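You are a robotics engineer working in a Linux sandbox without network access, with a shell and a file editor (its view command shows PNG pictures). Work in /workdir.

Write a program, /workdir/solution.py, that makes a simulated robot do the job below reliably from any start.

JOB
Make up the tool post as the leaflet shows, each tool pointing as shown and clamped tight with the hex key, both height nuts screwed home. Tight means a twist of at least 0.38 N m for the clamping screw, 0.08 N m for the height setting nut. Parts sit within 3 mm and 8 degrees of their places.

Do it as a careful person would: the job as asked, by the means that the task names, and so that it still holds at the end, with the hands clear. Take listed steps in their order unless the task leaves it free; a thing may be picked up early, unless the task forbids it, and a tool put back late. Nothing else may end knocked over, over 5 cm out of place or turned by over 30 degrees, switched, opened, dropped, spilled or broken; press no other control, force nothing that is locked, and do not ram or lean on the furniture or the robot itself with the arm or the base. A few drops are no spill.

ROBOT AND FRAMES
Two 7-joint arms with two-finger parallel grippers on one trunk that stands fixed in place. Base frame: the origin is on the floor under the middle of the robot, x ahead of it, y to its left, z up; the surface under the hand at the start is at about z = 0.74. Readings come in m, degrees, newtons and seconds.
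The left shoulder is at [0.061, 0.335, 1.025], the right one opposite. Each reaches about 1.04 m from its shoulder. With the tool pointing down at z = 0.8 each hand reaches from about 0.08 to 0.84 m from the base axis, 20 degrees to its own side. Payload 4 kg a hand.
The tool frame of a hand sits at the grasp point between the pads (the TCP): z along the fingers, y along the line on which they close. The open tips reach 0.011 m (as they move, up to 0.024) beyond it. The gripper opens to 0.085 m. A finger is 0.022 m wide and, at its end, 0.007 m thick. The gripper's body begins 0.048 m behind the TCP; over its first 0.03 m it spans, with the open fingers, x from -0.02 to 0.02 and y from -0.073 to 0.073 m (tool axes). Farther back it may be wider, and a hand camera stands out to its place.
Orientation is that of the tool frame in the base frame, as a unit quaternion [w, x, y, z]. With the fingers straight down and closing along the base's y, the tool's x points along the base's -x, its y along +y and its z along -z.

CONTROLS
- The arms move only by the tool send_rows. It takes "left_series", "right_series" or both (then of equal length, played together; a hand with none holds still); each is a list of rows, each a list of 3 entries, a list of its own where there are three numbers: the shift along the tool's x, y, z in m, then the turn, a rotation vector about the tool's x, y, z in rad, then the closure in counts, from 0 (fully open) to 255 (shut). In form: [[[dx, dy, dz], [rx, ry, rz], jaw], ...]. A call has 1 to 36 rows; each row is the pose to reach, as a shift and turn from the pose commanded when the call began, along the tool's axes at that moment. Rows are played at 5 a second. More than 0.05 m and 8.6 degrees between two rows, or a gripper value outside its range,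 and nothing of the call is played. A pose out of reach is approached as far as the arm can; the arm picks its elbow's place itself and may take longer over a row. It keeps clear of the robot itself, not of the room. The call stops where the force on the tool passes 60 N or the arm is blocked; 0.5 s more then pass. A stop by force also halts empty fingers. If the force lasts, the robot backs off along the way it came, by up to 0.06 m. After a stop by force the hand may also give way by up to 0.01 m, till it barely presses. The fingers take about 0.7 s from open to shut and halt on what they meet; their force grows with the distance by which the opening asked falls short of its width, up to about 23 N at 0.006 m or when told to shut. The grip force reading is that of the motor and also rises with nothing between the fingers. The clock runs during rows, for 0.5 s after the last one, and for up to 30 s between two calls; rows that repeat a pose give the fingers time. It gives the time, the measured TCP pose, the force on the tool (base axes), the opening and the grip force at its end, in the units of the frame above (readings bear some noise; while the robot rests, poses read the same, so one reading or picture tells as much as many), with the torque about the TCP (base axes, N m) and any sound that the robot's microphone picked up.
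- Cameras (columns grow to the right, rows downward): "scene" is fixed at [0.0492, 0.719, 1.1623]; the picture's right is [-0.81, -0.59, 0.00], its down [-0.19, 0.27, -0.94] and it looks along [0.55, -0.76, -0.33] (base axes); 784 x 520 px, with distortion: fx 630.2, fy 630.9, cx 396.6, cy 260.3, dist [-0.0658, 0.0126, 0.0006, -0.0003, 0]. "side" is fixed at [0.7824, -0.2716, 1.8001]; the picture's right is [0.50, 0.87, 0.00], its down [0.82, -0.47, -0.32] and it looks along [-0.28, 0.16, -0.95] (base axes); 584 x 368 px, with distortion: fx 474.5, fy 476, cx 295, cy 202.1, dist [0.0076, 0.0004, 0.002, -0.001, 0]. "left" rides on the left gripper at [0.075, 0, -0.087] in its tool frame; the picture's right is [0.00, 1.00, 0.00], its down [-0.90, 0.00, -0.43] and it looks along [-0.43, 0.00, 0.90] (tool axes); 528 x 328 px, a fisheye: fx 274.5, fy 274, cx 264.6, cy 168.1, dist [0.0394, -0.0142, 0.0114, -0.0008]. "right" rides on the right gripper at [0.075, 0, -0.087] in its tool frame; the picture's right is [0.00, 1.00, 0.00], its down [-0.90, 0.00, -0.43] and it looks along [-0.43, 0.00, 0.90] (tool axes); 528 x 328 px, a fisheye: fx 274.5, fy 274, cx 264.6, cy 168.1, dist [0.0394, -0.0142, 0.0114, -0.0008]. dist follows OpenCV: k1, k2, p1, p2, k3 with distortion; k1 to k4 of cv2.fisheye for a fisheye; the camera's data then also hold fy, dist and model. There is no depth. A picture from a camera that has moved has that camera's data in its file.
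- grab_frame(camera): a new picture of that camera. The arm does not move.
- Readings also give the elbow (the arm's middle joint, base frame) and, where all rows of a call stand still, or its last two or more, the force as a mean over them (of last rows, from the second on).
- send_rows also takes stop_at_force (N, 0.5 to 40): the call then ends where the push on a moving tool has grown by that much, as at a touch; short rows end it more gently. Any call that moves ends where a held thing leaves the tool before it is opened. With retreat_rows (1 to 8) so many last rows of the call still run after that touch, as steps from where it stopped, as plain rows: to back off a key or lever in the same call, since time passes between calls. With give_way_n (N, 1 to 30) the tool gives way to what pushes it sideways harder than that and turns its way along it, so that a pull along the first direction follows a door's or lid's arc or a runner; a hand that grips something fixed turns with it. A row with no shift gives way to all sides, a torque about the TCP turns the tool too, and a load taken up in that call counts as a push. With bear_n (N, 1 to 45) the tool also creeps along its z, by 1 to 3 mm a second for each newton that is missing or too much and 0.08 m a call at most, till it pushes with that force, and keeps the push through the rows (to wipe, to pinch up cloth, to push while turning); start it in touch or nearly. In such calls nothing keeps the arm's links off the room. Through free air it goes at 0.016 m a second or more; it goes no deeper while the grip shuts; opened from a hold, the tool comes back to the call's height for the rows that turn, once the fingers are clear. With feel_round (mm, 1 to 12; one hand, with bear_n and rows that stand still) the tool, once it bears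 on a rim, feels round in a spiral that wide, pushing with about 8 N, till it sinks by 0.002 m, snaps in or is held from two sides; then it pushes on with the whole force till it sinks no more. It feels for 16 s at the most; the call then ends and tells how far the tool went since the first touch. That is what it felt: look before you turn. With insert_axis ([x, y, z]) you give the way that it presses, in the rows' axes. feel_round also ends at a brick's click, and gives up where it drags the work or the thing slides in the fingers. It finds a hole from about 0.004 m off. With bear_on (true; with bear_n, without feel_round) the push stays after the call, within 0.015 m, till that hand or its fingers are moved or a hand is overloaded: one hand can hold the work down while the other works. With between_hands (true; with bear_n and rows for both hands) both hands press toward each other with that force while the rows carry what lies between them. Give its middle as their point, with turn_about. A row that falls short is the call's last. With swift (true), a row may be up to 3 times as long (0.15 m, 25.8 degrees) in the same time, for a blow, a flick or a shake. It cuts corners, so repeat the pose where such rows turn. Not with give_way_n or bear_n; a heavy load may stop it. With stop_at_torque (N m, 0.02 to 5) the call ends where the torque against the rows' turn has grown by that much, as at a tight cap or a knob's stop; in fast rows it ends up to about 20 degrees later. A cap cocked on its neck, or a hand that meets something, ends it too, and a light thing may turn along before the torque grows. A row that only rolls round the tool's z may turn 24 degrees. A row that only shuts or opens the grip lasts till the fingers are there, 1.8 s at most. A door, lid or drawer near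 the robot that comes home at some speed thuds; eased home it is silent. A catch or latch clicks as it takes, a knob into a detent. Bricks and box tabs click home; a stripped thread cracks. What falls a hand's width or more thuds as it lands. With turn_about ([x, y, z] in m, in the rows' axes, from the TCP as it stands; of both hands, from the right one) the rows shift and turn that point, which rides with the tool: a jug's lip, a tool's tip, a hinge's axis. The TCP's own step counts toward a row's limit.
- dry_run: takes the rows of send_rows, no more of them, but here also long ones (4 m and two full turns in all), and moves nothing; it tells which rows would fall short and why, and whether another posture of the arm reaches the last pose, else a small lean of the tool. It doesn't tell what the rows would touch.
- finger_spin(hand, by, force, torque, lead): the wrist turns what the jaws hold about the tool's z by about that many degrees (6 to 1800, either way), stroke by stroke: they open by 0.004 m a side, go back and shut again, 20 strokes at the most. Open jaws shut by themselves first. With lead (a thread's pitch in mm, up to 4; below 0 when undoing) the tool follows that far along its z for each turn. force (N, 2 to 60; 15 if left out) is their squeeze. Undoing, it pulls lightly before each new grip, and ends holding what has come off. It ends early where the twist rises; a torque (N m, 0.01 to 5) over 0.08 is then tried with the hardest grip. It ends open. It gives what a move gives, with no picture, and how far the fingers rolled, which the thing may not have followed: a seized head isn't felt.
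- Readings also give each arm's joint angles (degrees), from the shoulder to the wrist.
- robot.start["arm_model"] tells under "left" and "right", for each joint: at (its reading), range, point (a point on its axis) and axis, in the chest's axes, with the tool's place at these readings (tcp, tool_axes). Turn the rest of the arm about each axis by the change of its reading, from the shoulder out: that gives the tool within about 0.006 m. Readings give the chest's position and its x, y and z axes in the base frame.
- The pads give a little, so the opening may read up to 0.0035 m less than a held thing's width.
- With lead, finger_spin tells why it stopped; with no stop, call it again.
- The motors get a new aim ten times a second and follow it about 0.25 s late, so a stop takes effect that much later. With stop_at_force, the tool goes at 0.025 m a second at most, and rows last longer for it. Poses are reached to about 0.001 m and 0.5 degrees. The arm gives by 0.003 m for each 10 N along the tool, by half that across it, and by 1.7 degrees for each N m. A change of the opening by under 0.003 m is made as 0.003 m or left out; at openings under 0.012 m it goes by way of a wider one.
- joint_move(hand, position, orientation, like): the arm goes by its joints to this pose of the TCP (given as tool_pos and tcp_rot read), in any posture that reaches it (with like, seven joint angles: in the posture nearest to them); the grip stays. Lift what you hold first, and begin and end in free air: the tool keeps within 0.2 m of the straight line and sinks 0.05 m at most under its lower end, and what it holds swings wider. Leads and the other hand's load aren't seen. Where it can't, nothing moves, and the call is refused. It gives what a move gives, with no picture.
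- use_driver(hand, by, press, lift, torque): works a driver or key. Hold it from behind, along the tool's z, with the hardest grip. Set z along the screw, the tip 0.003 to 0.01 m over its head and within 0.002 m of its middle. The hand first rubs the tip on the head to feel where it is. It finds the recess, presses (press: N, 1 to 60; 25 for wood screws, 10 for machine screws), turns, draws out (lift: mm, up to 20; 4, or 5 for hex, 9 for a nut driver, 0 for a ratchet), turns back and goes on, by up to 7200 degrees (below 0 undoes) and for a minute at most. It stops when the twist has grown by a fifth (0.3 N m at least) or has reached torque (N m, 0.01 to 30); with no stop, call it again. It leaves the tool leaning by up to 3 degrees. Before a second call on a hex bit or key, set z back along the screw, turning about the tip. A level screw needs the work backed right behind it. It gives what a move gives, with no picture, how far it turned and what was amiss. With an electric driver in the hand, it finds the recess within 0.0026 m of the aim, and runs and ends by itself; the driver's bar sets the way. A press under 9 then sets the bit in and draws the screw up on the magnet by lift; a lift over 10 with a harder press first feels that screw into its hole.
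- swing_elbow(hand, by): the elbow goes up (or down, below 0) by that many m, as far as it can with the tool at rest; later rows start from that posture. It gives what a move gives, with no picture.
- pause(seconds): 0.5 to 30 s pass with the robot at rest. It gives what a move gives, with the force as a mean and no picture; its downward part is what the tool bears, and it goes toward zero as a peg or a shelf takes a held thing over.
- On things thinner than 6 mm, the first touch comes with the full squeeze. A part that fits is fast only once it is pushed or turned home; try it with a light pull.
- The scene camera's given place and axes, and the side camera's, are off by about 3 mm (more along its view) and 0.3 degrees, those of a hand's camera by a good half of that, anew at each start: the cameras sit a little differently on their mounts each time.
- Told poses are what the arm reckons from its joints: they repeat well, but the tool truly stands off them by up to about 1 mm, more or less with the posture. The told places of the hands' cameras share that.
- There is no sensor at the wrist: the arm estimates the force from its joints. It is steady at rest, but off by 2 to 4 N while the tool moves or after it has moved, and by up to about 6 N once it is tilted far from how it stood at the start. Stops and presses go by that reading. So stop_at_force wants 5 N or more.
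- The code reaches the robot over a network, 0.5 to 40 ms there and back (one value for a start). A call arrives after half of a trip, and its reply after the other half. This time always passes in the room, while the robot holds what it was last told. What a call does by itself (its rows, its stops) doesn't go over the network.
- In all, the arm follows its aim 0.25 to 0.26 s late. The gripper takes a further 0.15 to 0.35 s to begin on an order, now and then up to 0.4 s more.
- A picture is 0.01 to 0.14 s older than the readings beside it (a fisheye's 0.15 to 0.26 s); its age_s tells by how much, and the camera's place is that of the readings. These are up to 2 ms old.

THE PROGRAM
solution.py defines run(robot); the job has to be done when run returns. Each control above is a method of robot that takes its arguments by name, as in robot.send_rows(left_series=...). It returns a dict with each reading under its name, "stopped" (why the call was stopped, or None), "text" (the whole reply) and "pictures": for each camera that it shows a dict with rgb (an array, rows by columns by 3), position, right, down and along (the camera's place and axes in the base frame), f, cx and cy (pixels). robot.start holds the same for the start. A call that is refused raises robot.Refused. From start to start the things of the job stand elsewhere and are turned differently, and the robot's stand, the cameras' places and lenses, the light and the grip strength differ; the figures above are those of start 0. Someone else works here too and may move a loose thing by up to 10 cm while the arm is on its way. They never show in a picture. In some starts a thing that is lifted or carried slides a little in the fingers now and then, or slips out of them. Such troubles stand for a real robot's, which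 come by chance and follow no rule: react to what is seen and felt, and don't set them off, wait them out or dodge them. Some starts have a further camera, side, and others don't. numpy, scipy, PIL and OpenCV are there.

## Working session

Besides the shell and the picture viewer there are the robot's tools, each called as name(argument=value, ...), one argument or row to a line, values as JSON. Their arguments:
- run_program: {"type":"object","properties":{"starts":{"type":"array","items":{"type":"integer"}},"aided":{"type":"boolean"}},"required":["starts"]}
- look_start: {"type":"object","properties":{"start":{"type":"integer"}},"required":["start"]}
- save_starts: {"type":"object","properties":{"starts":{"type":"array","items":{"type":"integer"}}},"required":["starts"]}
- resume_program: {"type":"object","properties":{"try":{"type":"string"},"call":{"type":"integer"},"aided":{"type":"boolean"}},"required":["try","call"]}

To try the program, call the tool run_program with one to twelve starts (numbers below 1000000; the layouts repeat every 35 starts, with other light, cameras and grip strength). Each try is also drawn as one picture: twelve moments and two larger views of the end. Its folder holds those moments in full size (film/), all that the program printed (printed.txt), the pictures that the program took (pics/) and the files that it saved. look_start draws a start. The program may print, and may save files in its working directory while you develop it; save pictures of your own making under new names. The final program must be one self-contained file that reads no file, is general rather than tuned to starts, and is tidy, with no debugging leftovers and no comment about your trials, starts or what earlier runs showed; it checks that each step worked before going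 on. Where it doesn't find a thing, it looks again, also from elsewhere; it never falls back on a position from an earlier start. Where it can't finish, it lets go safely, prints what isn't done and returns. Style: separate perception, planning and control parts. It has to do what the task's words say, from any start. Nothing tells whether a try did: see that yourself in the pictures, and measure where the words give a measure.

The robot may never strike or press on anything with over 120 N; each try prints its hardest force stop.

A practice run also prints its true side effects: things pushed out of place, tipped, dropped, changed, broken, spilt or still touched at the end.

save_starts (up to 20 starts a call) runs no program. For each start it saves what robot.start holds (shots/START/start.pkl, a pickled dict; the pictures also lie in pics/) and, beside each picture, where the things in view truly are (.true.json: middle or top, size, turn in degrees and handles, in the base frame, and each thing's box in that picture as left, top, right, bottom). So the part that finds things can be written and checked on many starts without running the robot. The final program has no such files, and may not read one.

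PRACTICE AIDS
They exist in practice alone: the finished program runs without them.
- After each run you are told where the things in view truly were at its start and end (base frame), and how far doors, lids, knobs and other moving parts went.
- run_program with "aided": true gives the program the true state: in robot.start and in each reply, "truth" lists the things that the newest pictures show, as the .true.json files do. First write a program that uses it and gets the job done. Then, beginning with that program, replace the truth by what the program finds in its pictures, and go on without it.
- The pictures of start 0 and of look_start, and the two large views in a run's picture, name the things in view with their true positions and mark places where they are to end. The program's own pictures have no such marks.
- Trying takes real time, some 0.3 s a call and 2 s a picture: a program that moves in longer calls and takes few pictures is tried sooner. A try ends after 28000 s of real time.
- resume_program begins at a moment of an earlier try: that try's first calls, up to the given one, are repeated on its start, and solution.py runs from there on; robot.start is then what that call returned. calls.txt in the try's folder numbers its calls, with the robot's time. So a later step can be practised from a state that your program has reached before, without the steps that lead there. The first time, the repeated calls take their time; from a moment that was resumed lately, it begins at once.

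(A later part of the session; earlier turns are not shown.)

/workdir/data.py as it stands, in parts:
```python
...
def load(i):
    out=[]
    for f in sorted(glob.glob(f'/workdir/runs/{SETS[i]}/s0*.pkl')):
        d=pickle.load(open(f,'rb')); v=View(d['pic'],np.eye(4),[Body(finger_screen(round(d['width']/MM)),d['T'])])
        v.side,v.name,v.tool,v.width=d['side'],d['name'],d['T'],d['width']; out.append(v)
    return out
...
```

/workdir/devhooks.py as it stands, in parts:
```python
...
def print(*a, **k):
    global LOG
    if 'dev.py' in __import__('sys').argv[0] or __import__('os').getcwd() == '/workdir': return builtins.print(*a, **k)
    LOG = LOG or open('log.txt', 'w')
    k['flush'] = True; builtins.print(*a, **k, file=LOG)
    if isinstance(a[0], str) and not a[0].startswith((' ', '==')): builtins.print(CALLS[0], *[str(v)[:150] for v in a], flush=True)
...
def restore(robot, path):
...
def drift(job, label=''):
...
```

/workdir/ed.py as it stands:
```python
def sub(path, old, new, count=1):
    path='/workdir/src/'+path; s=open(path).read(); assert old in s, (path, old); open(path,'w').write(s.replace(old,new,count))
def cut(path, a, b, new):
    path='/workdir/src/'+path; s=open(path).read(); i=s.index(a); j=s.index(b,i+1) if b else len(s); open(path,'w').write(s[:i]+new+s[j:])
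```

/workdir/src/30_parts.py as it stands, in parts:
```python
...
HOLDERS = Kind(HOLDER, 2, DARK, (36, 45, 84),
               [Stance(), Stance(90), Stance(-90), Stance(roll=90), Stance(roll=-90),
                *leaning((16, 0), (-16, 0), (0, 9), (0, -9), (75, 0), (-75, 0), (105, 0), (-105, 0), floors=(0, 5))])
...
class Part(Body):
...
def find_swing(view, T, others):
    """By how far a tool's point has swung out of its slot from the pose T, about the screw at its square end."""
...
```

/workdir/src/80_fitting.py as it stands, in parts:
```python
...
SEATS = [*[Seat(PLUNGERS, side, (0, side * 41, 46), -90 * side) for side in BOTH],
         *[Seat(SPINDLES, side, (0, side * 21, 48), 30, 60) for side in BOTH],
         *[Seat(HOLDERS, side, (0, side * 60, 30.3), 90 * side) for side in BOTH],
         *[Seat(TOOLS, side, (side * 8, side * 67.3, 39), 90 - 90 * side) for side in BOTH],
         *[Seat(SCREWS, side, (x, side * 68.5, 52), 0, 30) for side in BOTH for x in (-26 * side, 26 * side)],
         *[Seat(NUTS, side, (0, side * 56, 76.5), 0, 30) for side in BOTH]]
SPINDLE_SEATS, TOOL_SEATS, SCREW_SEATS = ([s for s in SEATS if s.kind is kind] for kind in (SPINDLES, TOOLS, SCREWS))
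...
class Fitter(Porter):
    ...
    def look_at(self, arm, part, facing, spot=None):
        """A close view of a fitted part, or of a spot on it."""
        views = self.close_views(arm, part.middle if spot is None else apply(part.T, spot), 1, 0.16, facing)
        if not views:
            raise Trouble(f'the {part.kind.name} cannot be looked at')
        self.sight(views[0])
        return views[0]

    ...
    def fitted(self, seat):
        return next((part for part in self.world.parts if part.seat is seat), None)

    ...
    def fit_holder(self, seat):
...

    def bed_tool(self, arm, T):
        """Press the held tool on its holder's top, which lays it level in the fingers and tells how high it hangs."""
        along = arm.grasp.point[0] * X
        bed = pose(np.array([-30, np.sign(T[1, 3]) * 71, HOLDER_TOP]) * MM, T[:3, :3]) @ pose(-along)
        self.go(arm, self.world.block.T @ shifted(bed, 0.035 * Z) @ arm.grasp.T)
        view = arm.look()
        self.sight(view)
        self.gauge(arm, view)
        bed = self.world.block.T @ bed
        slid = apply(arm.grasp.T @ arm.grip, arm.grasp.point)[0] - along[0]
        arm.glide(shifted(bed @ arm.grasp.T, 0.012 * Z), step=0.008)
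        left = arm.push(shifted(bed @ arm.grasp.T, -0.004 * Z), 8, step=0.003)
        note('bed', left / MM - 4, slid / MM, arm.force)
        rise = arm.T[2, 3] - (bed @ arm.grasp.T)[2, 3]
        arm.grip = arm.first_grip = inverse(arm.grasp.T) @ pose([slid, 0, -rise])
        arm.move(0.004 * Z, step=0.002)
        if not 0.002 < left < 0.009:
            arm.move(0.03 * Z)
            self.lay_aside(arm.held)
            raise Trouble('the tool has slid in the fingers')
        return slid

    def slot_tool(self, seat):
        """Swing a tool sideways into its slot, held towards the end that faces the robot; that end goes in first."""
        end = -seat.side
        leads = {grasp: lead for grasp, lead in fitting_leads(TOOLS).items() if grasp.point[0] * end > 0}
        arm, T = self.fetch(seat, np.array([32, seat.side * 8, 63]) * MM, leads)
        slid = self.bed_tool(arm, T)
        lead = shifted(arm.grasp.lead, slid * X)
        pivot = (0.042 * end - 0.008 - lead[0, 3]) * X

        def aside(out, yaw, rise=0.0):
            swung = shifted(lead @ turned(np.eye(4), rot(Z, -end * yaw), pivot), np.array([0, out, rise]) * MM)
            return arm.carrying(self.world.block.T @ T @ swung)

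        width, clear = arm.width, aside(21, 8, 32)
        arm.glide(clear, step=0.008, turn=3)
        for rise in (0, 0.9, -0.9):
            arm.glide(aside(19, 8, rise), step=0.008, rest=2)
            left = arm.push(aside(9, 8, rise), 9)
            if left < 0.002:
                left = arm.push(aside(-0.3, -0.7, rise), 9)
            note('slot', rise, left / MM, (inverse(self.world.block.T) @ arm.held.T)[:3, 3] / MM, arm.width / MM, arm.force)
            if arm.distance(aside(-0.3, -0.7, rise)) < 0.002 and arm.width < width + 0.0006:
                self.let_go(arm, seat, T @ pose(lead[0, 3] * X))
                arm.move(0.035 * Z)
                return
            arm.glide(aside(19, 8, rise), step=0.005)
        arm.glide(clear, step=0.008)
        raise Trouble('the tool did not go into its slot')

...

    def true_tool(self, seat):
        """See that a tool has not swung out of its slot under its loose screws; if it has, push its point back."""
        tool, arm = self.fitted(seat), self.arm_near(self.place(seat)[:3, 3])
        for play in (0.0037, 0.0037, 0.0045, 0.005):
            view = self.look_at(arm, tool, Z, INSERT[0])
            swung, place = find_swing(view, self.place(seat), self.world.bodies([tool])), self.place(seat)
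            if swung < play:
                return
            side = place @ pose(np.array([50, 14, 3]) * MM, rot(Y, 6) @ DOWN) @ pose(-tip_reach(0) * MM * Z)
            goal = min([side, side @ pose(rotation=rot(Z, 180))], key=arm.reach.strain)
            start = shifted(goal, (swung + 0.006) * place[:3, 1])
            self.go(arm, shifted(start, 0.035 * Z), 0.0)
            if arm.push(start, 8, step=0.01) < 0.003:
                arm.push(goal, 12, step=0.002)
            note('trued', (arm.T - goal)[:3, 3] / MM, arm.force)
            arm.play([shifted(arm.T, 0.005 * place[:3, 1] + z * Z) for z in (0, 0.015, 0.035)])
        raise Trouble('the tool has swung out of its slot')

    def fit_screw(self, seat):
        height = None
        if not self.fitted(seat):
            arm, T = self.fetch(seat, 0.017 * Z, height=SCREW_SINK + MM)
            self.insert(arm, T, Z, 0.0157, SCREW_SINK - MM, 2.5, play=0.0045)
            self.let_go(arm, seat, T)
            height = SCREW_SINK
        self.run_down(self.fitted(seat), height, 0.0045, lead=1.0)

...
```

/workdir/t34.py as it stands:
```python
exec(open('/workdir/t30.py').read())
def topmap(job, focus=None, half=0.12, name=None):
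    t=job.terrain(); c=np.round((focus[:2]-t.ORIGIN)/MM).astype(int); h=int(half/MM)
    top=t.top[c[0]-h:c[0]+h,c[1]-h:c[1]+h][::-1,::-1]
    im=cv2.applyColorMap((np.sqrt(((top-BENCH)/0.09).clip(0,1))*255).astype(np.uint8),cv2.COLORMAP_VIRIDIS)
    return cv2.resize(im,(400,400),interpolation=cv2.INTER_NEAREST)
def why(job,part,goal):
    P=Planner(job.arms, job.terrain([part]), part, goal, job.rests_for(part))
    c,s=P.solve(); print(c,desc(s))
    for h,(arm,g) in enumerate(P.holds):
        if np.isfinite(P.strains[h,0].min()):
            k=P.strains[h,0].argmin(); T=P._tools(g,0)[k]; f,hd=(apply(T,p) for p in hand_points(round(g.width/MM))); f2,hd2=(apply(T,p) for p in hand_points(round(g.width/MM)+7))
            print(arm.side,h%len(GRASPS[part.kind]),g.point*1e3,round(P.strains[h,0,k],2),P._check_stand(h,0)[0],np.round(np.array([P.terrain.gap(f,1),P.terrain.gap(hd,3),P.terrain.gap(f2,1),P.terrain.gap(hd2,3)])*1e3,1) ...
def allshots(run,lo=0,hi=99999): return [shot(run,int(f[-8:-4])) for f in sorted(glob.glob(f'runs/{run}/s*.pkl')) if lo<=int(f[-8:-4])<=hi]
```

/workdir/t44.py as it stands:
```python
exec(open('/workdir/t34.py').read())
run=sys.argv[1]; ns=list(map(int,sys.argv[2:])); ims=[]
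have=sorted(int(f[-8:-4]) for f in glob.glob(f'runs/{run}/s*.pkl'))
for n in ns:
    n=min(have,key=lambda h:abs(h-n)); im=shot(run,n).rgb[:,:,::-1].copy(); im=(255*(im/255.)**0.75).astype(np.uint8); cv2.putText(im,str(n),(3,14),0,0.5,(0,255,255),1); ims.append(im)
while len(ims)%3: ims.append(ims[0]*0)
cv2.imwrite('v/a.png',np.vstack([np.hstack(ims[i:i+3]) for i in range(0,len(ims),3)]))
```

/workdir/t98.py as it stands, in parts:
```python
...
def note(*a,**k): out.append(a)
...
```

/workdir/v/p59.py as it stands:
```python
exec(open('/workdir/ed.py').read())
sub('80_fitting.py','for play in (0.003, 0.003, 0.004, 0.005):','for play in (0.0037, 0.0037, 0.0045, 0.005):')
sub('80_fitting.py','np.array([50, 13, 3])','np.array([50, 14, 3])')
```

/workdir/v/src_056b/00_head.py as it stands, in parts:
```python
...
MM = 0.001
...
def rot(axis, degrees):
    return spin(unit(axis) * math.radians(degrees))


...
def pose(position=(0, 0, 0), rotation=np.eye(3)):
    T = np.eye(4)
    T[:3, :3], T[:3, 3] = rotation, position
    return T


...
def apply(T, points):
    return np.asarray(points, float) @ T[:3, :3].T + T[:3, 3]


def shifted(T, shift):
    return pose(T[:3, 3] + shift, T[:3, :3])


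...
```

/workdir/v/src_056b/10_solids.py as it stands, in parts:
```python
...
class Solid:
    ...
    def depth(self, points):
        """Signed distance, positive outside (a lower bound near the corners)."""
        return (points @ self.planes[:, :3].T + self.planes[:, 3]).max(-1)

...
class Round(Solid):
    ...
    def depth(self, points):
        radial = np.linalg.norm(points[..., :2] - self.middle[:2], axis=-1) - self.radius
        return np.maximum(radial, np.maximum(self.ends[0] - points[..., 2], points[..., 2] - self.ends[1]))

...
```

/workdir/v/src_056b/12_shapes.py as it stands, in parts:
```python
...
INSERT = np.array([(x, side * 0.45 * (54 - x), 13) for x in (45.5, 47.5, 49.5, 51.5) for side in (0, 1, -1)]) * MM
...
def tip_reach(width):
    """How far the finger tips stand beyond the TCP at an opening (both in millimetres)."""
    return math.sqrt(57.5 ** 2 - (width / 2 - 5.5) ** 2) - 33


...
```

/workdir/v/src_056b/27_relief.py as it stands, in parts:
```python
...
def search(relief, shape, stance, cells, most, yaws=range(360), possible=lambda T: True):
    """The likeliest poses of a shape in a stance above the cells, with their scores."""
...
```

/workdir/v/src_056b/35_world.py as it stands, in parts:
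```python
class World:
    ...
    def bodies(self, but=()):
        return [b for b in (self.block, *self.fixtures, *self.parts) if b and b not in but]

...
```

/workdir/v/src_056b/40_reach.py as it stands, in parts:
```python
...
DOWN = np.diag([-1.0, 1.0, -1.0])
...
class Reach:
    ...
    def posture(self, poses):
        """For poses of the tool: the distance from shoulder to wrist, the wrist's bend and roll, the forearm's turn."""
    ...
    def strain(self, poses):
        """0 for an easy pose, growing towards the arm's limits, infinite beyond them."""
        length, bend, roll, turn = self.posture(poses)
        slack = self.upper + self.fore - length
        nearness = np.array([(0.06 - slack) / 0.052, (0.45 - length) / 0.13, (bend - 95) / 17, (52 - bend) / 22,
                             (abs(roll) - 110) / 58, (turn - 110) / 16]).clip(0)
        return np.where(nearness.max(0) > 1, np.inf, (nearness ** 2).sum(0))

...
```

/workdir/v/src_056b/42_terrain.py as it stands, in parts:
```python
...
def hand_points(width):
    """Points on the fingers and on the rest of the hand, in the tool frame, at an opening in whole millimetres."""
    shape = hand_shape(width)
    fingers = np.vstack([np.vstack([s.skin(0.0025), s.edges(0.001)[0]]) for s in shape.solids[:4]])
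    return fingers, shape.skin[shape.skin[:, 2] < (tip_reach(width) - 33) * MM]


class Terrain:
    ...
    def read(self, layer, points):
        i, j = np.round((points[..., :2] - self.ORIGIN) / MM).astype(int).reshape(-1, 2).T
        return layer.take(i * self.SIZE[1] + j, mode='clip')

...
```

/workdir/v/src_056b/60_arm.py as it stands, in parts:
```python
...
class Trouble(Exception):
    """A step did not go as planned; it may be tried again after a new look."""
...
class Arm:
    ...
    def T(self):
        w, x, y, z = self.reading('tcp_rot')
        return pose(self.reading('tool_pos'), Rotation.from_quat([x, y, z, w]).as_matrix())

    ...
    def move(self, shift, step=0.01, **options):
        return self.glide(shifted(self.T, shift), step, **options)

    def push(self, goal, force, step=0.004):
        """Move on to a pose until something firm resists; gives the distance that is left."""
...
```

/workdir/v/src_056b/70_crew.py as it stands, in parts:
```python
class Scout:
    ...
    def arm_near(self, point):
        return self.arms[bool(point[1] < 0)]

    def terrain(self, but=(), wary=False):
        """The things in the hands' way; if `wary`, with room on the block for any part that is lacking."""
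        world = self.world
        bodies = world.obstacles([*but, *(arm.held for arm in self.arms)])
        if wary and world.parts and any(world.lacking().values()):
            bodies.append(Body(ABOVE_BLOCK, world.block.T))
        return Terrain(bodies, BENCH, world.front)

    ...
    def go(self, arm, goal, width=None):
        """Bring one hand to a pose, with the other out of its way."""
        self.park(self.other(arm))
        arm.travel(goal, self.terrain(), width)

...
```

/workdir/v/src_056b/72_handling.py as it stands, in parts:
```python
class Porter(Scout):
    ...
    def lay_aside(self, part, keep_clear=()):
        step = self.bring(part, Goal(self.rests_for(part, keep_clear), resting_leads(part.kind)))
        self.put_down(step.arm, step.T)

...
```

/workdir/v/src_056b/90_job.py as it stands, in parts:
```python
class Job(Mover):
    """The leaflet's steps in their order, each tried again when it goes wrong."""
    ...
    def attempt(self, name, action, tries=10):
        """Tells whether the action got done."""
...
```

```bash
cd /workdir; sed -n 1,72p src/40_reach.py; cat > t99.py <<'E'
exec(open('/workdir/t34.py').read())
job=restore(None,'058_start105/c0178'); w=job.world
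for s in [TOOL_SEATS[1],*SCREW_SEATS]:
    p=Part(s.kind,job.place(s)); p.seat=s; w.parts.append(p)
t=job.terrain(); s=TOOL_SEATS[0]
for x,lean,roll in ((50,6,0),(50,0,0),(50,0,25),(50,0,40),(52,-5,25),(52,-5,40)):
    place=job.place(s); a=job.arms[0]
    side = place @ pose(np.array([x, 14, 3]) * MM, rot(X,-roll)@rot(Y, lean) @ DOWN) @ pose(-tip_reach(0) * MM * Z)
    f,h=hand_points(0)
    true=min(b.depth(apply(side,np.vstack([f,h]))).min() for b in w.bodies([job.fitted(s)]))
    tool=job.fitted(s).depth(apply(side,f)).min()
    print(x,lean,roll,'true %.1f tool %.1f'%(true*1e3,tool*1e3),side[:3,2],end=' ')
    for bx,by in ((0.655,-0.02),(0.655,0.08),(0.655,-0.08),(0.67,0.0),(0.6,0)):
        d=np.r_[bx,by,0]-w.block.T[:3,3]*[1,1,0]
        print([round(float(min(arm.reach.strain(shifted(T,d+0.035*Z)) for T in [side, side @ pose(rotation=rot(Z, 180))])),1) for arm in job.arms],end=' ')
    print()
E
python3 t99.py
```

```text
# ======================================================================================================
# Planning
# ======================================================================================================

DOWN = np.diag([-1.0, 1.0, -1.0])
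CAMERA = pose([0.075, 0, -0.087], frame([-0.43, 0, 0.903], [-0.903, 0, -0.43]))


class Reach:
    """What an arm can reach with its elbow up."""

    def __init__(self, model, chest):
        points, tool_z = np.array(model['point']), np.array(model['tool_axes'][2])
        self.shoulder = chest + points[1]
        self.upper, self.fore = np.linalg.norm(points[3] - points[1]), np.linalg.norm(points[5] - points[3])
        self.hand = np.linalg.norm(np.array(model['tcp']) - points[5])
        self.roll_sign = np.sign(np.dot(model['axis'][6], tool_z))

    def posture(self, poses):
        """For poses of the tool: the distance from shoulder to wrist, the wrist's bend and roll, the forearm's turn."""
        T = np.asarray(poses)
        z = T[..., :3, 2]
        span = T[..., :3, 3] - self.hand * z - self.shoulder
        length = np.linalg.norm(span, axis=-1, keepdims=True)
        along = span / length
        a = (self.upper ** 2 - self.fore ** 2 + length ** 2) / (2 * length)
        elbow = a * along + np.sqrt((self.upper ** 2 - a ** 2).clip(0)) * unit(Z - along * along[..., 2:])
        forearm = unit(span - elbow)
        hinge = np.cross(z, forearm)
        bend = np.degrees(np.arccos((forearm * z).sum(-1).clip(-1, 1)))
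        roll = np.degrees(np.arctan2((hinge * T[..., :3, 0]).sum(-1), (hinge * T[..., :3, 1]).sum(-1)))
        turn = np.degrees(np.arccos((unit(hinge) * unit(np.cross(forearm, elbow))).sum(-1).clip(-1, 1)))
        return length[..., 0], bend, roll, turn

    def slack(self, poses):
        """How much farther the arm could stretch."""
        return self.upper + self.fore - self.posture(poses)[0]

    def strain(self, poses):
        """0 for an easy pose, growing towards the arm's limits, infinite beyond them."""
        length, bend, roll, turn = self.posture(poses)
        slack = self.upper + self.fore - length
        nearness = np.array([(0.06 - slack) / 0.052, (0.45 - length) / 0.13, (bend - 95) / 17, (52 - bend) / 22,
                             (abs(roll) - 110) / 58, (turn - 110) / 16]).clip(0)
        return np.where(nearness.max(0) > 1, np.inf, (nearness ** 2).sum(0))

    def line(self, start, goal, roll, step=0.045, turn=8.0):
        """Poses on a straight way, rolling the way round that the last joint (now at `roll`) allows."""
        leans = [swing(-Z, T[:3, 2]) for T in (start, goal)]
        yaws = [heading(-(spin(-lean) @ T[:3, 0])) for lean, T in zip(leans, (start, goal))]
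        short = wrap(yaws[1] - yaws[0])
        best = None
        for by in (short, short - math.copysign(360, short)):
            sweep = abs(by) + math.degrees(np.linalg.norm(leans[1] - leans[0]))
            n = max(1, math.ceil(np.linalg.norm(goal[:3, 3] - start[:3, 3]) / step), math.ceil(sweep / turn))
            poses = [pose(start[:3, 3] + t * (goal - start)[:3, 3],
                          spin(leans[0] + t * (leans[1] - leans[0])) @ rot(Z, yaws[0] + t * by) @ DOWN)
                     for t in np.arange(n + 1) / n]
            rolls = np.unwrap(np.r_[roll, self.posture(poses)[2]], period=360)[1:]
            if best is None or abs(rolls[-1]) < abs(best[1][-1]):
                best = poses[1:], rolls[1:]
            if abs(rolls[-1]) < 180:
                break
        return best


def camera_pose(target, azimuth, dip, distance):
    """Tool pose whose camera looks at the target, facing that azimuth and dipped so far below the level."""
    along = rot(Z, azimuth) @ rot(Y, dip)
    return pose(np.asarray(target) - distance * along[:, 0], frame(along[:, 0], along[:, 2])) @ inverse(CAMERA)
50 6 0 true 5.1 tool -2.1 [-0.1  -0.   -0.99] [inf, inf] [0.7, inf] [inf, inf] [inf, inf] [0.1, inf] 
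50 0 0 true 5.0 tool -1.9 [ 0. -0. -1.] [0.7, inf] [0.0, inf] [inf, inf] [0.9, inf] [0.0, inf] 
50 0 25 true 5.0 tool 0.8 [ 0.   -0.42 -0.91] [0.0, inf] [0.0, inf] [0.1, inf] [0.0, inf] [0.0, inf] 
50 0 40 true 5.0 tool 2.1 [-0.   -0.64 -0.77] [0.0, inf] [0.0, inf] [0.0, inf] [0.0, inf] [0.0, inf] 
52 -5 25 true 5.4 tool 0.6 [ 0.09 -0.42 -0.9 ] [0.0, inf] [0.0, inf] [0.0, inf] [0.0, inf] [0.0, inf] 
52 -5 40 true 6.0 tool 1.7 [ 0.09 -0.64 -0.76] [0.0, inf] [0.0, inf] [0.0, inf] [0.0, inf] [0.0, inf] 
```

```bash
cd /workdir; cat > v/p60.py <<'E'
exec(open('/workdir/ed.py').read())
cut('80_fitting.py','    def true_tool(self, seat):','    def fit_screw(self, seat):','''    def true_tool(self, seat):
        """See that a tool has not swung out of its slot under loose screws; if it has, push its point back."""
        tool = self.fitted(seat)
        for play in (0.0037, 0.0037, 0.0045, 0.005):
            view = self.look_at(self.arm_near(tool.middle), tool, Z, INSERT[0])
            place = self.place(seat)
            swung, out = find_swing(view, place, self.world.bodies([tool])), place[:3, 1]
            if swung < play:
                return
            goals = [place @ pose(np.array([50, 13.3, 3]) * MM, rot(X, -25) @ rot(Z, turn) @ DOWN)
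                     @ pose(-tip_reach(0) * MM * Z) for turn in (0, 180)]
            arm, goal = min(itertools.product(self.arms, goals), key=lambda choice: choice[0].reach.strain(choice[1]))
            start = shifted(goal, (swung + 0.006) * out)
            self.go(arm, shifted(start, 0.035 * Z), 0.0)
            if arm.push(start, 8, step=0.01) < 0.003:
                arm.push(goal, 12, step=0.002)
            note('trued', (arm.T - goal)[:3, 3] / MM, arm.force)
            arm.play([shifted(arm.T, 0.005 * out + z * Z) for z in (0, 0.015, 0.035)])
        raise Trouble('the tool has swung out of its slot')

''')
E
python3 v/p60.py; cat > v/toolexp.py <<'E'
Job.attempt.__defaults__ = (3,)
def run(robot):
    job = restore(robot, '058_start105/c0178')
    steps = dict(job.steps())
    job.attempt('fit the right tool', steps['fit the right tool'])
    for s in TOOL_SEATS:
        place = job.place(s); a = job.arm_near(place[:3, 3]); out = place[:3, 1]
        job.attempt('true', lambda: job.true_tool(s))
        side = place @ pose(np.array([50, -13.3, 3]) * MM, rot(X, -8) @ DOWN) @ pose(-tip_reach(0) * MM * Z)
        goal = min([side, side @ pose(rotation=rot(Z, 180))], key=lambda T: abs(a.reach.posture(T)[2]))
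        job.go(a, shifted(goal, 0.06 * Z - 0.009 * out), 0.0); a.push(shifted(goal, -0.009 * out), 8); a.push(shifted(goal, 0.005 * out), 8)
        a.move(-0.008 * out); a.move(0.06 * Z)
        print('swung out'); drift(job)
        job.attempt('true', lambda: job.true_tool(s))
        drift(job)
E
./build.sh dev v/toolexp.py; sed -n 1,3p runs/058_start105/calls.txt;  grep -n "675.4" runs/058_start105/calls.txt
```

```text
3607 solution.py
1 4.5 s send_rows
2 5.6 s send_rows
3 9.8 s send_rows
408:408 675.4 s send_rows
```

resume_program(
  try="058_start105",
  call=408,
  aided=true,
)

```text
start 105: the program crashed; ended at 911 s after 169 calls; force stops 0; side effects: none; picture: runs/059_start105/film.png
truly, at the start (base frame, m): locking plunger middle [0.632, -0.467, 0.748], turned -72.0 degrees; cam spindle middle [0.452, -0.312, 0.762], turned 132.0 degrees; spare tool holder middle [0.464, -0.202, 0.773], turned 150.0 degrees; spare turning tool middle [0.689, -0.305, 0.755], turned 101.0 degrees; locking plunger middle [0.728, 0.095, 0.748], turned -130.0 degrees; cam spindle middle [0.58, 0.175, 0.773], turned -90.0 degrees; spare tool holder middle [0.521, 0.354, 0.768], turned 85.0 degrees; spare turning tool middle [0.676, 0.309, 0.755], turned 155.0 degrees; clamping screw middle [0.582, -0.258, 0.765], turned -89.0 degrees; clamping screw middle [0.595, -0.309, 0.754], turned 133.0 degrees; height setting nut middle [0.485, -0.386, 0.755], turned 1.0 degrees; clamping screw middle [0.58, 0.23, 0.765], turned -90.0 degrees; clamping screw middle [0.612, 0.281, 0.754], turned -158.0 degrees; height setting nut middle [0.645, 0.1, 0.755], turned 53.0 degrees; second holder board middle [0.605, 0.225, 0.759], turned -90.0 degrees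; first holder board middle [0.607, -0.253, 0.759], turned -89.0 degrees
truly, at the end (base frame, m): cam spindle middle [0.655, -0.041, 0.81], turned 30.0 degrees; spare tool holder middle [0.656, -0.169, 0.766], turned 83.0 degrees; spare turning tool middle [0.525, 0.075, 0.746], turned -150.0 degrees; cam spindle middle [0.655, 0.001, 0.81], turned 151.0 degrees; spare tool holder middle [0.655, 0.04, 0.798], turned 90.0 degrees; spare turning tool middle [0.664, 0.048, 0.786], turned 91.0 degrees; clamping screw middle [0.582, -0.258, 0.765], turned -89.0 degrees; clamping screw middle [0.595, -0.309, 0.754], turned 138.0 degrees; height setting nut middle [0.485, -0.386, 0.755], turned 1.0 degrees; clamping screw middle [0.58, 0.23, 0.765], turned -90.0 degrees; clamping screw middle [0.612, 0.281, 0.754], turned -158.0 degrees; height setting nut middle [0.645, 0.1, 0.755], turned 53.0 degrees; tool post block middle [0.655, -0.02, 0.781], turned -90.0 degrees; tool post leaflet middle [0.862, 0.017, 0.873], turned -89.0 degrees; second holder board middle [0.605, 0.225, 0.759], turned -90.0 degrees; hex key rest middle [0.482, -0.057, 0.748], turned -95.0 degrees
206 fit the right tool: a tool is not where it should be
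249 fit the right tool: a tool is not where it should be
318 fit the right tool: the tool has slid in the fingers
331 swung out
Traceback (most recent call last):
  File "solution.py", line 3600, in run
    job.attempt('true', lambda: job.true_tool(s))
    ~~~~~~~~~~~^^^^^^^^^^^^^^^^^^^^^^^^^^^^^^^^^^
  File "solution.py", line 3400, in attempt
    action()
    ~~~~~~^^
  File "solution.py", line 3600, in <lambda>
    job.attempt('true', lambda: job.true_tool(s))
                                ~~~~~~~~~~~~~^^^
  File "solution.py", line 2986, in true_tool
    view = self.look_at(self.arm_near(tool.middle), tool, Z, INSERT[0])
                                      ^^^^^^^^^^^
AttributeError: 'NoneType' object has no attribute 'middle'
```

```bash
cd /workdir; cut -c1-200 runs/059_start105/log.txt | grep -v '^  #' | tail -40
```

```text
   226 plan tool 
   233 inspect tool [ 0.   -0.23  1.06] 0.57 TRUE [-0.86 -0.89  0.04] yaw -67.0 166 tilt 90 90.0 
   233 plan tool 
   233 makeshift ('right', array([-42.,   1.,   6.]), array([-0., -0., -1.]), np.float64(2.6601641082507315)) 
   237 hover [-0.47  0.38 -0.02] 0.73 TRUE [-0.51 -1.68  0.09] yaw -67.0 165 tilt 90 90.0 
   240 took 12.0 11.9 32.9 1.74 
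   242 gauge [-0.08 -0.48 -0.17] [-0.04 -0.18 -0.82] 0.8 TRUE [-0.93 -0.09 -0.25] yaw -128.0 166 tilt 90 89.9 
fit the right tool: a tool is not where it should be
== 250 fit the right tool 2 t 782.4 wall 221 cpu 17
   271 found [('tool', array([525.56,  73.06, 746.47]), np.float64(0.8))] {} 
   271 plan tool pick l g26 tilt0 | pass r g0 tilt45 @[0.5  0.   0.94] | place r g0 tilt0
   278 inspect tool [-0.35 -0.22 -0.55] 0.75 TRUE [-0.21  0.48  0.08] yaw 54.0 180 tilt 90 90.1 
   278 plan tool pick l g26 tilt0 | pass r g0 tilt45 @[0.5  0.   0.94] | place r g0 tilt0
   281 hover [ 0.32  1.27 -0.05] 0.67 TRUE [-0.52 -0.67  0.11] yaw 54.0 180 tilt 90 90.1 
   283 took 12.0 11.9 32.9 1.16 
   285 gauge [-0.16 -1.1   0.05] [-0.06  0.16 -0.31] 0.64 TRUE [ 0.22 -0.56  0.4 ] yaw 32.0 -180 tilt 90 90.0 
   285 plan tool pass r g0 tilt45 @[0.5  0.   0.94] | place r g0 tilt0
   293 gauge [1.04 3.53 2.31] [-0.32  2.1  -0.35] 0.76 TRUE [-2.39  1.76 -0.47] yaw -92.0 -178 tilt 45 45.1 
   297 took 12.0 11.8 [-3.2  0.5  3.2] [ 2.5 -1.9 -4.2] 
   300 gauge [ 0.63  0.65 -0.21] [ 0.    0.61 -0.29] 0.75 TRUE [-3.12  2.37 -1.49] yaw -92.0 -179 tilt 45 45.0 
   300 plan tool place r g0 tilt0
   305 block [-0.72 -0.35 -0.  ] 0.63 
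   305 gauge [-0.17 -0.29  0.33] [-0.04 -0.63  0.37] 0.73 TRUE [-2.32  0.   -4.99] yaw -90.0 180 tilt 2 0.3 
   307 bed -3.72 0.31 [-0.4  0.3  2.4] 
   309 plan tool place r g0 tilt0
   313 gauge [ 1.18 -0.54  0.14] [-0.05  0.25  0.16] 0.79 TRUE [-4.76  3.65 -8.85] yaw -150.0 120 tilt 2 0.1 
fit the right tool: the tool has slid in the fingers
== 319 true 0 t 873.3 wall 293 cpu 27
   325 block [-0.58 -1.12  0.  ] 0.78 
   325 swing -0.23 0.62 0.62 TRUE [ 0.89 -0.87  1.92] yaw 90.0 0 tilt 0 0.2 
swung out
   332 DRIFT  left tool [1.9 6.6 0.6 8. ]
== 333 true 0 t 895.8 wall 307 cpu 28
   336 block [-0.1   0.05  0.  ] 0.7 
   336 swing 12.49 0.55 0.21 TRUE [2.09 0.41 1.8 ] yaw 98.0 6 tilt 0 0.2 
   340 trued [-0.32  0.04  0.66] [1.2 0.  0.4] 
   345 block [0.11 0.01 0.  ] 0.77 
   345 swing 1.61 0.58 0.58 TRUE [ 1.48 -0.32  1.76] yaw 91.0 0 tilt 0 0.2 
   346 DRIFT  left tool [1.  0.6 0.6 1. ]
== 347 true 0 t 911.1 wall 319 cpu 29
```

```bash
cd /workdir; cut -c1-220 runs/059_start105/log.txt | head -48; ls runs/059_start105 | tr '\n' ' '; python3 t44.py 059_start105 195 199 210 213 216 305
```

```text
   179 DRIFT  block [ -0.7  -0.6   1.3 -90. ]; left spindle [ 0.1 -0.1 -0.   1. ]; right spindle [ 0.3 -0.1 -0.1  0. ]; left holder [-0.2 -0.1  0.4  0. ]; left tool [ 1.8 -1.3  0.6  0. ]
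== 179 fit the right tool 0 t 673.1 wall 134 cpu 1
   179 plan tool pick r g1 tilt1 | place r g1 tilt0
   188 inspect tool [-0.12  0.17  0.66] 0.68 TRUE [-0.32  0.76 -0.4 ] yaw 101.0 11 tilt 0 0.1 
   188 plan tool pick r g1 tilt0 | place r g1 tilt0
   192 hover [-0.1   0.23  0.07] 0.69 TRUE [-0.25  0.53 -0.41] yaw 101.0 11 tilt 0 0.3 
   194 took 12.0 11.8 32.3 0.8 
   196 gauge [-0.04 -0.02 -0.05] [ 0.17 -0.1  -0.01] 0.63 TRUE [ 0.35  1.62 -0.51] yaw 101.0 11 tilt 0 0.3 
   196 plan tool place r g1 tilt0
   200 block [1.23 1.07 0.  ] 0.74 
   200 gauge [-0.43 -0.09  0.  ] [0.23 0.3  0.44] 0.47 TRUE [-0.41 -0.31 -1.94] yaw -90.0 179 tilt 2 0.2 
   202 bed -3.61 -0.19 [-1.2 -0.9  1.9] 
   204 plan tool place r g1 tilt0
fit the right tool: a tool is not where it should be
== 207 fit the right tool 1 t 716.9 wall 169 cpu 7
   226 found [('tool', array([ 663.97, -134.69,  744.91]), np.float64(0.58))] {} 
   226 plan tool 
   233 inspect tool [ 0.   -0.23  1.06] 0.57 TRUE [-0.86 -0.89  0.04] yaw -67.0 166 tilt 90 90.0 
   233 plan tool 
   233 makeshift ('right', array([-42.,   1.,   6.]), array([-0., -0., -1.]), np.float64(2.6601641082507315)) 
   237 hover [-0.47  0.38 -0.02] 0.73 TRUE [-0.51 -1.68  0.09] yaw -67.0 165 tilt 90 90.0 
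   240 took 12.0 11.9 32.9 1.74 
   242 gauge [-0.08 -0.48 -0.17] [-0.04 -0.18 -0.82] 0.8 TRUE [-0.93 -0.09 -0.25] yaw -128.0 166 tilt 90 89.9 
  # 246 778.7 send_rows ['stopped in row 10 (right hand): force'] [0.1 0.1 2.8]
  # 247 779.8 send_rows ['stopped in row 3 (right hand): force'] [-0.4 -0.5  3. ]
fit the right tool: a tool is not where it should be
== 250 fit the right tool 2 t 782.4 wall 221 cpu 17
   271 found [('tool', array([525.56,  73.06, 746.47]), np.float64(0.8))] {} 
   271 plan tool pick l g26 tilt0 | pass r g0 tilt45 @[0.5  0.   0.94] | place r g0 tilt0
   278 inspect tool [-0.35 -0.22 -0.55] 0.75 TRUE [-0.21  0.48  0.08] yaw 54.0 180 tilt 90 90.1 
   278 plan tool pick l g26 tilt0 | pass r g0 tilt45 @[0.5  0.   0.94] | place r g0 tilt0
   281 hover [ 0.32  1.27 -0.05] 0.67 TRUE [-0.52 -0.67  0.11] yaw 54.0 180 tilt 90 90.1 
   283 took 12.0 11.9 32.9 1.16 
   285 gauge [-0.16 -1.1   0.05] [-0.06  0.16 -0.31] 0.64 TRUE [ 0.22 -0.56  0.4 ] yaw 32.0 -180 tilt 90 90.0 
   285 plan tool pass r g0 tilt45 @[0.5  0.   0.94] | place r g0 tilt0
   293 gauge [1.04 3.53 2.31] [-0.32  2.1  -0.35] 0.76 TRUE [-2.39  1.76 -0.47] yaw -92.0 -178 tilt 45 45.1 
   297 took 12.0 11.8 [-3.2  0.5  3.2] [ 2.5 -1.9 -4.2] 
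   300 gauge [ 0.63  0.65 -0.21] [ 0.    0.61 -0.29] 0.75 TRUE [-3.12  2.37 -1.49] yaw -92.0 -179 tilt 45 45.0 
   300 plan tool place r g0 tilt0
   305 block [-0.72 -0.35 -0.  ] 0.63 
   305 gauge [-0.17 -0.29  0.33] [-0.04 -0.63  0.37] 0.73 TRUE [-2.32  0.   -4.99] yaw -90.0 180 tilt 2 0.3 
   307 bed -3.72 0.31 [-0.4  0.3  2.4] 
   309 plan tool place r g0 tilt0
   313 gauge [ 1.18 -0.54  0.14] [-0.05  0.25  0.16] 0.79 TRUE [-4.76  3.65 -8.85] yaw -150.0 120 tilt 2 0.1 
  # 315 869.4 send_rows ['stopped in row 4 (right hand): force'] [ 0.6 -1.3  3.9]
  # 316 870.6 send_rows ['stopped in row 4 (right hand): force'] [ 0.9 -1.2  3.7]
fit the right tool: the tool has slid in the fingers
== 319 true 0 t 873.3 wall 293 cpu 27
c0179.state c0207.state c0250.state calls.txt film film.png log.txt o0188_inspect.jpg o0192_hover.jpg o0196_gauge.jpg o0200_block.jpg o0200_gauge.jpg o0233_inspect.jpg o0237_hover.jpg o0242_gauge.jpg o0278_inspect.jpg o0281_hover.jpg o0285_gauge.jpg o0293_gauge.jpg o0300_gauge.jpg o0305_block.jpg o0305_gauge.jpg o0313_gauge.jpg o0325_block.jpg o0325_swing.jpg o0336_block.jpg o0336_swing.jpg o0345_block.jpg o0345_swing.jpg pics printed.txt s0184.pkl s0188.pkl s0192.pkl s0196.pkl s0200.pkl s0211.pkl s0214.pkl s0217.pkl s0220.pkl s0223.pkl s0226.pkl s0229.pkl s0233.pkl s0237.pkl s0242.pkl s0256.pkl s0259.pkl s0262.pkl s0265.pkl s0268.pkl s0271.pkl s0274.pkl s0278.pkl s0281.pkl s0285.pkl s0291.pkl s0293.pkl s0300.pkl s0305.pkl s0313.pkl s0325.pkl s0336.pkl s0345.pkl solution.py 
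```

View /workdir/v/a.png

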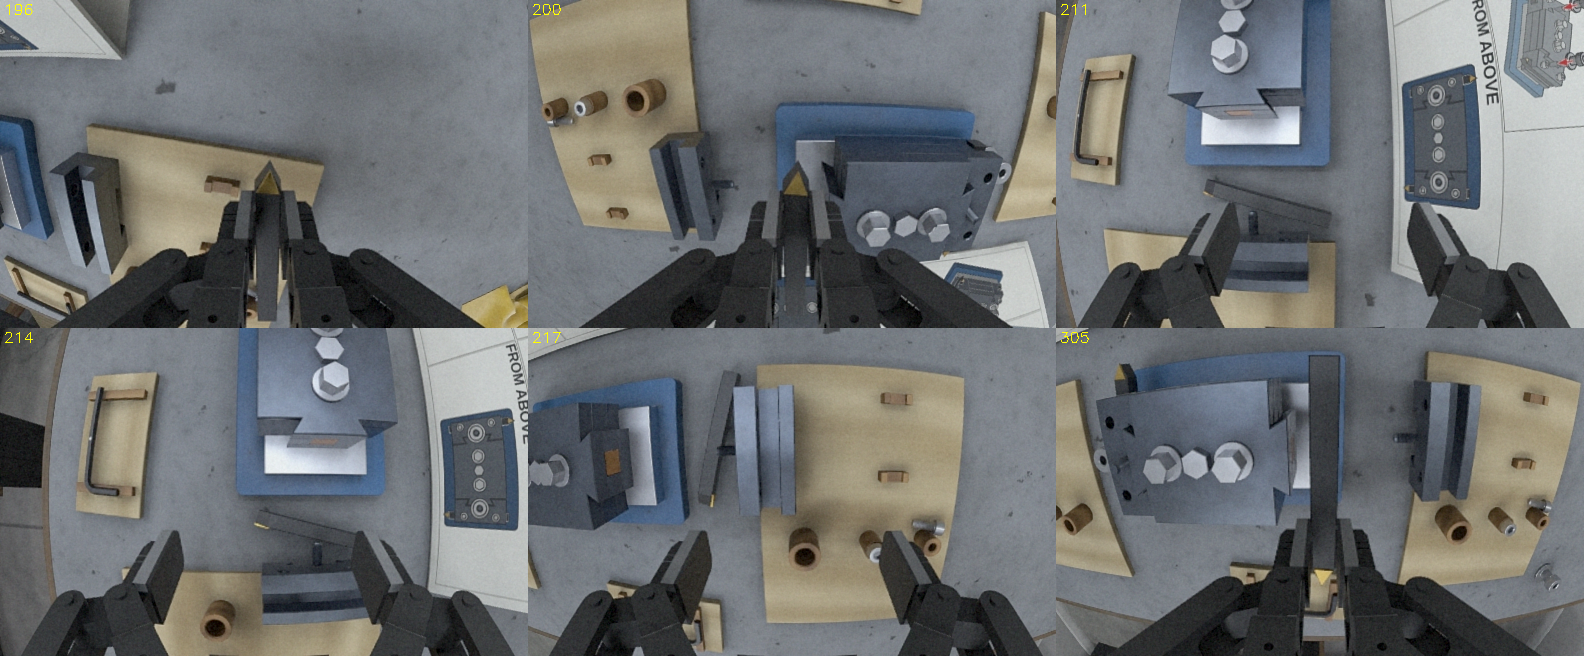

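```bash
cd /workdir; cat > v/p61.py <<'E'
exec(open('/workdir/ed.py').read())
sub('80_fitting.py','''    def bed_tool(self, arm, T):
''','''    def bed_tool(self, arm, T, holder_seat):
''')
sub('80_fitting.py','''            self.lay_aside(arm.held)
            raise Trouble('the tool has slid in the fingers')
''','''            self.lay_aside(arm.held)
            self.fit_holder(holder_seat)
            raise Trouble('the tool has slid in the fingers')
''')
sub('80_fitting.py','''        end = -seat.side
''','''        end, holder_seat = -seat.side, next(s for s in SEATS if s.kind is HOLDERS and s.side == seat.side)
        if not self.fitted(holder_seat):
            self.fit_holder(holder_seat)
''')
sub('80_fitting.py','slid = self.bed_tool(arm, T)','slid = self.bed_tool(arm, T, holder_seat)')
E
python3 v/p61.py; python3 - <<'E'
import glob,re,numpy as np
for side in ('left','right'):
    out=[]
    for f in sorted(glob.glob('/workdir/runs/*/log.txt')):
        s=open(f).read(); m=re.findall(side+r' tool \[([^\]]*)\]',s)
        if m and int(f.split('/')[-2][:3])>=38: out.append((f.split('/')[-2],[float(x) for x in m[-1].split()]))
    a=np.array([o[1] for o in out]); ok=abs(a[:,:2]).max(1)<5
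    print(side,len(a),a[ok].mean(0).round(2),a[ok].std(0).round(2)); print(' '.join('%s:%.1f,%.1f'%(n[:3]+n[9:],v[0],v[1]) for n,v in out))
E
grep -h "examine" -B0 runs/0[45]*/log.txt | grep TRUE | wc -l
```

```text
393Traceback (most recent call last):
  File "<stdin>", line 7, in <module>
ValueError: setting an array element with a sequence. The requested array has an inhomogeneous shape after 1 dimensions. The detected shape was (56,) + inhomogeneous part.
```

```bash
cd /workdir; python3 - <<'E'
import glob,re,numpy as np
for side in ('left','right'):
    out=[]
    for f in sorted(glob.glob('/workdir/runs/*/log.txt')):
        s=''.join(l for l in open(f) if 'DRIFT' in l); m=re.findall(side+r' tool \[([^\]]*)\]',s)
        if m and int(f.split('/')[-2][:3])>=38: out.append((f.split('/')[-2],[float(x) for x in m[-1].split()][:2],[float(x) for x in m[0].split()][:2]))
    a=np.array([o[1] for o in out]); ok=abs(a[:,:2]).max(1)<5
    print(side,len(a),a[ok].mean(0).round(2),a[ok].std(0).round(2)); print(' '.join('%s:%.1f,%.1f'%(n[:3]+'/'+n[9:],v[0],v[1]) for n,v,_ in out))
E
ls shots | head -3; python3 - <<'E'
import json,glob
d=json.load(open(glob.glob('/workdir/start0/pics/*scene.true.json')[0])) if glob.glob('/workdir/start0/pics/*scene.true.json') else None
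print(glob.glob('/workdir/start0/pics/*'))
E
```

```text
left 45 [0.15 0.21] [0.86 0.72]
045/6:-1.2,0.7 046/6:-0.9,-0.3 047/17:-0.6,-0.3 047/18:0.2,0.7 047/19:0.2,-0.3 047/20:1.0,0.7 047/8:-1.4,-0.3 048/0:0.0,0.6 048/1:-1.0,0.7 048/10:0.4,-1.3 048/13:-0.2,1.7 048/19:-0.3,0.7 048/2:0.9,-0.2 048/4:-0.3,0.7 049/11:0.8,0.7 049/12:0.6,-0.3 049/15:-0.6,-0.3 049/21:-0.6,0.7 049/22:0.7,0.7 050/12:1.2,-0.1 050/23:0.0,0.7 050/24:0.9,-0.2 051/25:1.1,0.7 051/26:-0.7,-0.3 051/28:1.2,-0.2 051/29:-0.2,0.8 051/30:1.4,0.8 051/31:1.6,-0.2 051/32:0.2,-0.3 051/33:0.6,0.7 051/34:0.3,-0.2 052/1:-1.3,0.7 052/16:-0.3,1.8 052/27:0.1,0.7 052/46:-0.1,-0.2 052/49:-0.1,-0.2 052/50:-0.1,-1.1 052/60:1.0,-0.2 052/63:1.4,-0.3 052/67:2.0,2.1 052/69:-1.3,-0.3 054/75:-0.8,-1.2 054/89:-0.9,-0.3 058/105:0.8,-0.3 059/105:1.0,0.6
right 47 [0.03 0.24] [1.19 0.71]
045/6:0.2,1.2 046/6:0.2,1.2 047/17:0.5,0.3 047/18:2.2,-0.7 047/19:1.3,-0.7 047/20:2.9,0.2 047/8:0.4,-0.7 048/0:-2.0,0.2 048/1:-0.1,0.3 048/10:0.6,-0.7 048/13:-0.9,1.3 048/19:-1.7,1.3 048/2:-1.8,0.4 048/4:0.2,1.3 049/11:0.2,-1.7 049/12:-1.9,0.4 049/15:0.1,0.3 049/21:1.6,0.3 049/22:-0.7,-0.7 050/12:-1.6,0.2 050/23:-1.0,1.3 050/24:0.1,0.4 051/25:1.1,0.3 051/26:-0.1,0.2 051/28:-0.2,0.3 051/29:-0.7,1.1 051/30:0.9,1.4 051/31:-0.8,0.3 051/32:-0.1,-0.8 051/33:-0.6,0.3 051/34:-0.1,-0.7 052/1:0.2,0.2 052/16:0.6,0.3 052/27:0.9,1.3 052/46:-0.7,0.4 052/49:-0.1,0.2 052/50:-0.7,0.0 052/60:0.2,1.4 052/63:-0.4,0.3 052/67:-0.4,-0.6 052/69:-1.5,0.2 054/75:-1.5,-0.7 054/89:-0.1,0.3 055/15:1.6,-0.7 055/24:-0.1,0.4 055/75:3.8,0.4 058/105:1.2,0.2
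0
1
10
['/workdir/start0/pics/000_scene.png', '/workdir/start0/pics/000_left.json', '/workdir/start0/pics/000_left.png', '/workdir/start0/pics/000_scene.json', '/workdir/start0/pics/000_right.png', '/workdir/start0/pics/000_side.json', '/workdir/start0/pics/000_right.json', '/workdir/start0/pics/000_side.png']
```

```bash
cd /workdir; python3 - <<'E'
import glob,re,numpy as np
for side in ('left','right'):
    rows=[]
    for f in sorted(glob.glob('/workdir/runs/*/log.txt')):
        if not 47<=int(f.split('/')[-2][:3])<=55: continue
        L=open(f).read().split('\n'); ex=None; step=None; dr=[]; nud=None
        for l in L:
            if l.startswith('=='): step=l
            if step and f'fit the {side} tool' in step:
                m=re.search(r'examine \[([^\]]*)\]',l)
                if m: ex=[float(x) for x in m[1].split()]
                m=re.search(r'nudged \[([^\]]*)\].*\] ([-\d.]+)',l)
                if m: nud=[float(x) for x in m[1].split()]+[float(m[2])]
            if 'DRIFT' in l:
                m=re.search(side+r' tool \[([^\]]*)\]',l)
                if m: dr.append([float(x) for x in m[1].split()])
        if ex and dr: rows.append((f.split('/')[-2],ex[0],dr[0][0],dr[-1][0],nud[0],nud[3]))
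    a=np.array([r[1:] for r in rows]); print(side,len(a),'examine,first,last,nud,width: mean',a.mean(0).round(2),'std',a.std(0).round(2)); print(np.corrcoef(a[:,:4].T).round(2)); print('examine-first',(a[:,0]-a[:,1]).mean().round(2),(a[:,0]-a[:,1]).std().round(2),'last-first',(a[:,2]-a[:,1]).mean().round(2),(a[:,2]-a[:,1]).std().round(2))
    print([r for r in rows if abs(r[3])>1.5 or abs(r[2])>1.5])
E
```

```text
left 41 examine,first,last,nud,width: mean [-0.48  0.33  0.17  0.07  0.  ] std [0.83 0.86 0.84 0.38 0.  ]
[[1.   0.79 0.68 0.3 ]
 [0.79 1.   0.79 0.16]
 [0.68 0.79 1.   0.17]
 [0.3  0.16 0.17 1.  ]]
examine-first -0.81 0.54 last-first -0.16 0.55
[('049_start22', 1.55, 2.1, 0.7, 0.1, 0.0), ('051_start28', -0.12, 2.2, 1.2, -0.53, 0.0), ('051_start31', 0.9, 2.1, 1.6, 0.25, 0.0), ('052_start63', 0.67, 2.0, 1.4, 0.39, 0.0), ('052_start67', -0.38, 1.1, 2.0, -0.21, 0.0)]
right 44 examine,first,last,nud,width: mean [-0.45  0.22 -0.01  0.23  4.66] std [0.78 0.97 1.21 0.44 0.42]
[[1.   0.91 0.52 0.34]
 [0.91 1.   0.63 0.36]
 [0.52 0.63 1.   0.37]
 [0.34 0.36 0.37 1.  ]]
examine-first -0.67 0.41 last-first -0.23 0.96
[('047_start18', -0.42, 0.5, 2.2, 0.49, 4.6), ('047_start20', 1.98, 2.9, 2.9, 0.77, 4.4), ('048_start0', -0.7, -0.1, -2.0, -0.16, 5.3), ('048_start19', -1.32, -1.0, -1.7, -0.75, 4.6), ('048_start2', -1.34, -1.0, -1.8, -0.17, 6.0), ('049_start12', -1.19, -0.3, -1.9, 0.63, 5.0), ('049_start21', 0.9, 2.6, 1.6, 0.57, 4.5), ('050_start12', -1.75, -1.3, -1.6, 0.13, 5.0), ('051_start28', 0.4, 1.8, -0.2, -0.42, 4.3), ('052_start27', 0.69, 1.6, 0.9, 0.96, 4.8), ('055_start15', -0.4, 0.8, 1.6, 0.15, 4.4), ('055_start75', -1.61, -0.2, 3.8, 0.54, 4.7)]
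```

```bash
cd /workdir; for r in 047_start18 048_start0 049_start12 051_start28 055_start75 048_start2 055_start15 049_start21; do echo "## $r"; python3 - $r <<'E'
import sys,re
step=None
for l in open(f'/workdir/runs/{sys.argv[1]}/log.txt'):
    if l.startswith('=='): step=' '.join(l.split()[2:8])
    if 'DRIFT' in l and 'right tool' in l: print('  after',step,re.search(r'right tool \[[^\]]*\]',l)[0], (re.search(r'right holder \[[^\]]*\]',l) or [''])[0], (re.search(r'block \[[^\]]*\]',l) or [''])[0])
E
done
```

```text
## 047_start18
  after fit the right tool 0 t right tool [0.5 0.4 0.5 1. ]  
  after fit the far right screw 0 right tool [ 2.2 -0.7  0.5  2. ] right holder [0.3 0.  0.2 1. ] 
## 048_start0
  after fit the right tool 0 t right tool [-0.1  0.2  0.4  1. ]  
  after fit the far left screw 0 right tool [0.8 0.2 0.4 1. ]  
  after fit the far right screw 0 right tool [-0.9  0.2  0.4  0. ] right holder [ 0.1 -0.1  0.1  0. ] 
  after fit the near right screw 0 right tool [-2.1  0.2  0.4 -1. ]  
  after tighten the far right screw 0 right tool [-1.2  0.2  0.4  0. ]  
  after tighten the near right screw 0 right tool [-1.7  1.2  0.4 -1. ] right holder [-0.8  0.9  0.1  0. ] 
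  after fit the right nut 0 t right tool [-2.   0.2  0.4 -2. ] right holder [-1.  -0.1  0.1 -1. ] 
## 049_start12
  after fit the right tool 0 t right tool [-0.3  0.4  0.6  0. ]  
  after fit the far right screw 0 right tool [-1.2  0.3  0.6  0. ] right holder [-0.2  0.   0.3  0. ] 
  after fit the near right screw 2 right tool [-1.9  0.4  0.6 -2. ]  
## 051_start28
  after fit the right tool 0 t right tool [ 1.8 -0.7  0.5  1. ]  
  after leave the block in its place right tool [-0.2  0.3  0.5  1. ] right holder [-1.3 -0.   0.2  0. ] block [ -6.4  -4.6   0.5 -91. ]
## 055_start75
  after fit the right tool 0 t right tool [-0.2  0.4  0.8  1. ]  
  after fit the far right screw 0 right tool [3.8 0.4 0.8 0. ] right holder [ 3.8  0.1  0.4 -1. ] block [  7.3  -6.9   0.1 -86. ]
## 048_start2
  after fit the right tool 0 t right tool [-1.   0.4  0.7  0. ]  
  after tighten the far left screw 0 right tool [-0.8  1.4  0.7  1. ]  
  after tighten the far right screw 0 right tool [-0.3 -0.7  0.7  1. ] right holder [ 0.7 -0.9  0.3  1. ] block [ -0.1  -0.2   0.7 -90. ]
  after tighten the near right screw 0 right tool [-0.6  1.3  0.7  0. ] right holder [0.4 0.1 0.3 0. ] 
  after fit the right nut 0 t right tool [-1.8  0.4  0.7 -1. ]  
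## 055_start15
  after fit the right tool 0 t right tool [0.8 0.3 0.7 1. ]  
  after fit the far right screw 0 right tool [ 1.6 -0.7  0.6  2. ]  
## 049_start21
  after fit the right tool 0 t right tool [2.6 0.3 0.5 1. ]  
  after fit the far right screw 0 right tool [ 3.  -0.7  0.5  2. ]  
  after tighten the near right screw 0 right tool [ 1.6 -0.7  0.5 -1. ]  
  after take the right hand away 0 right tool [1.6 0.3 0.5 0. ]  block [ -7.8   4.2  -0.2 -90. ]
```

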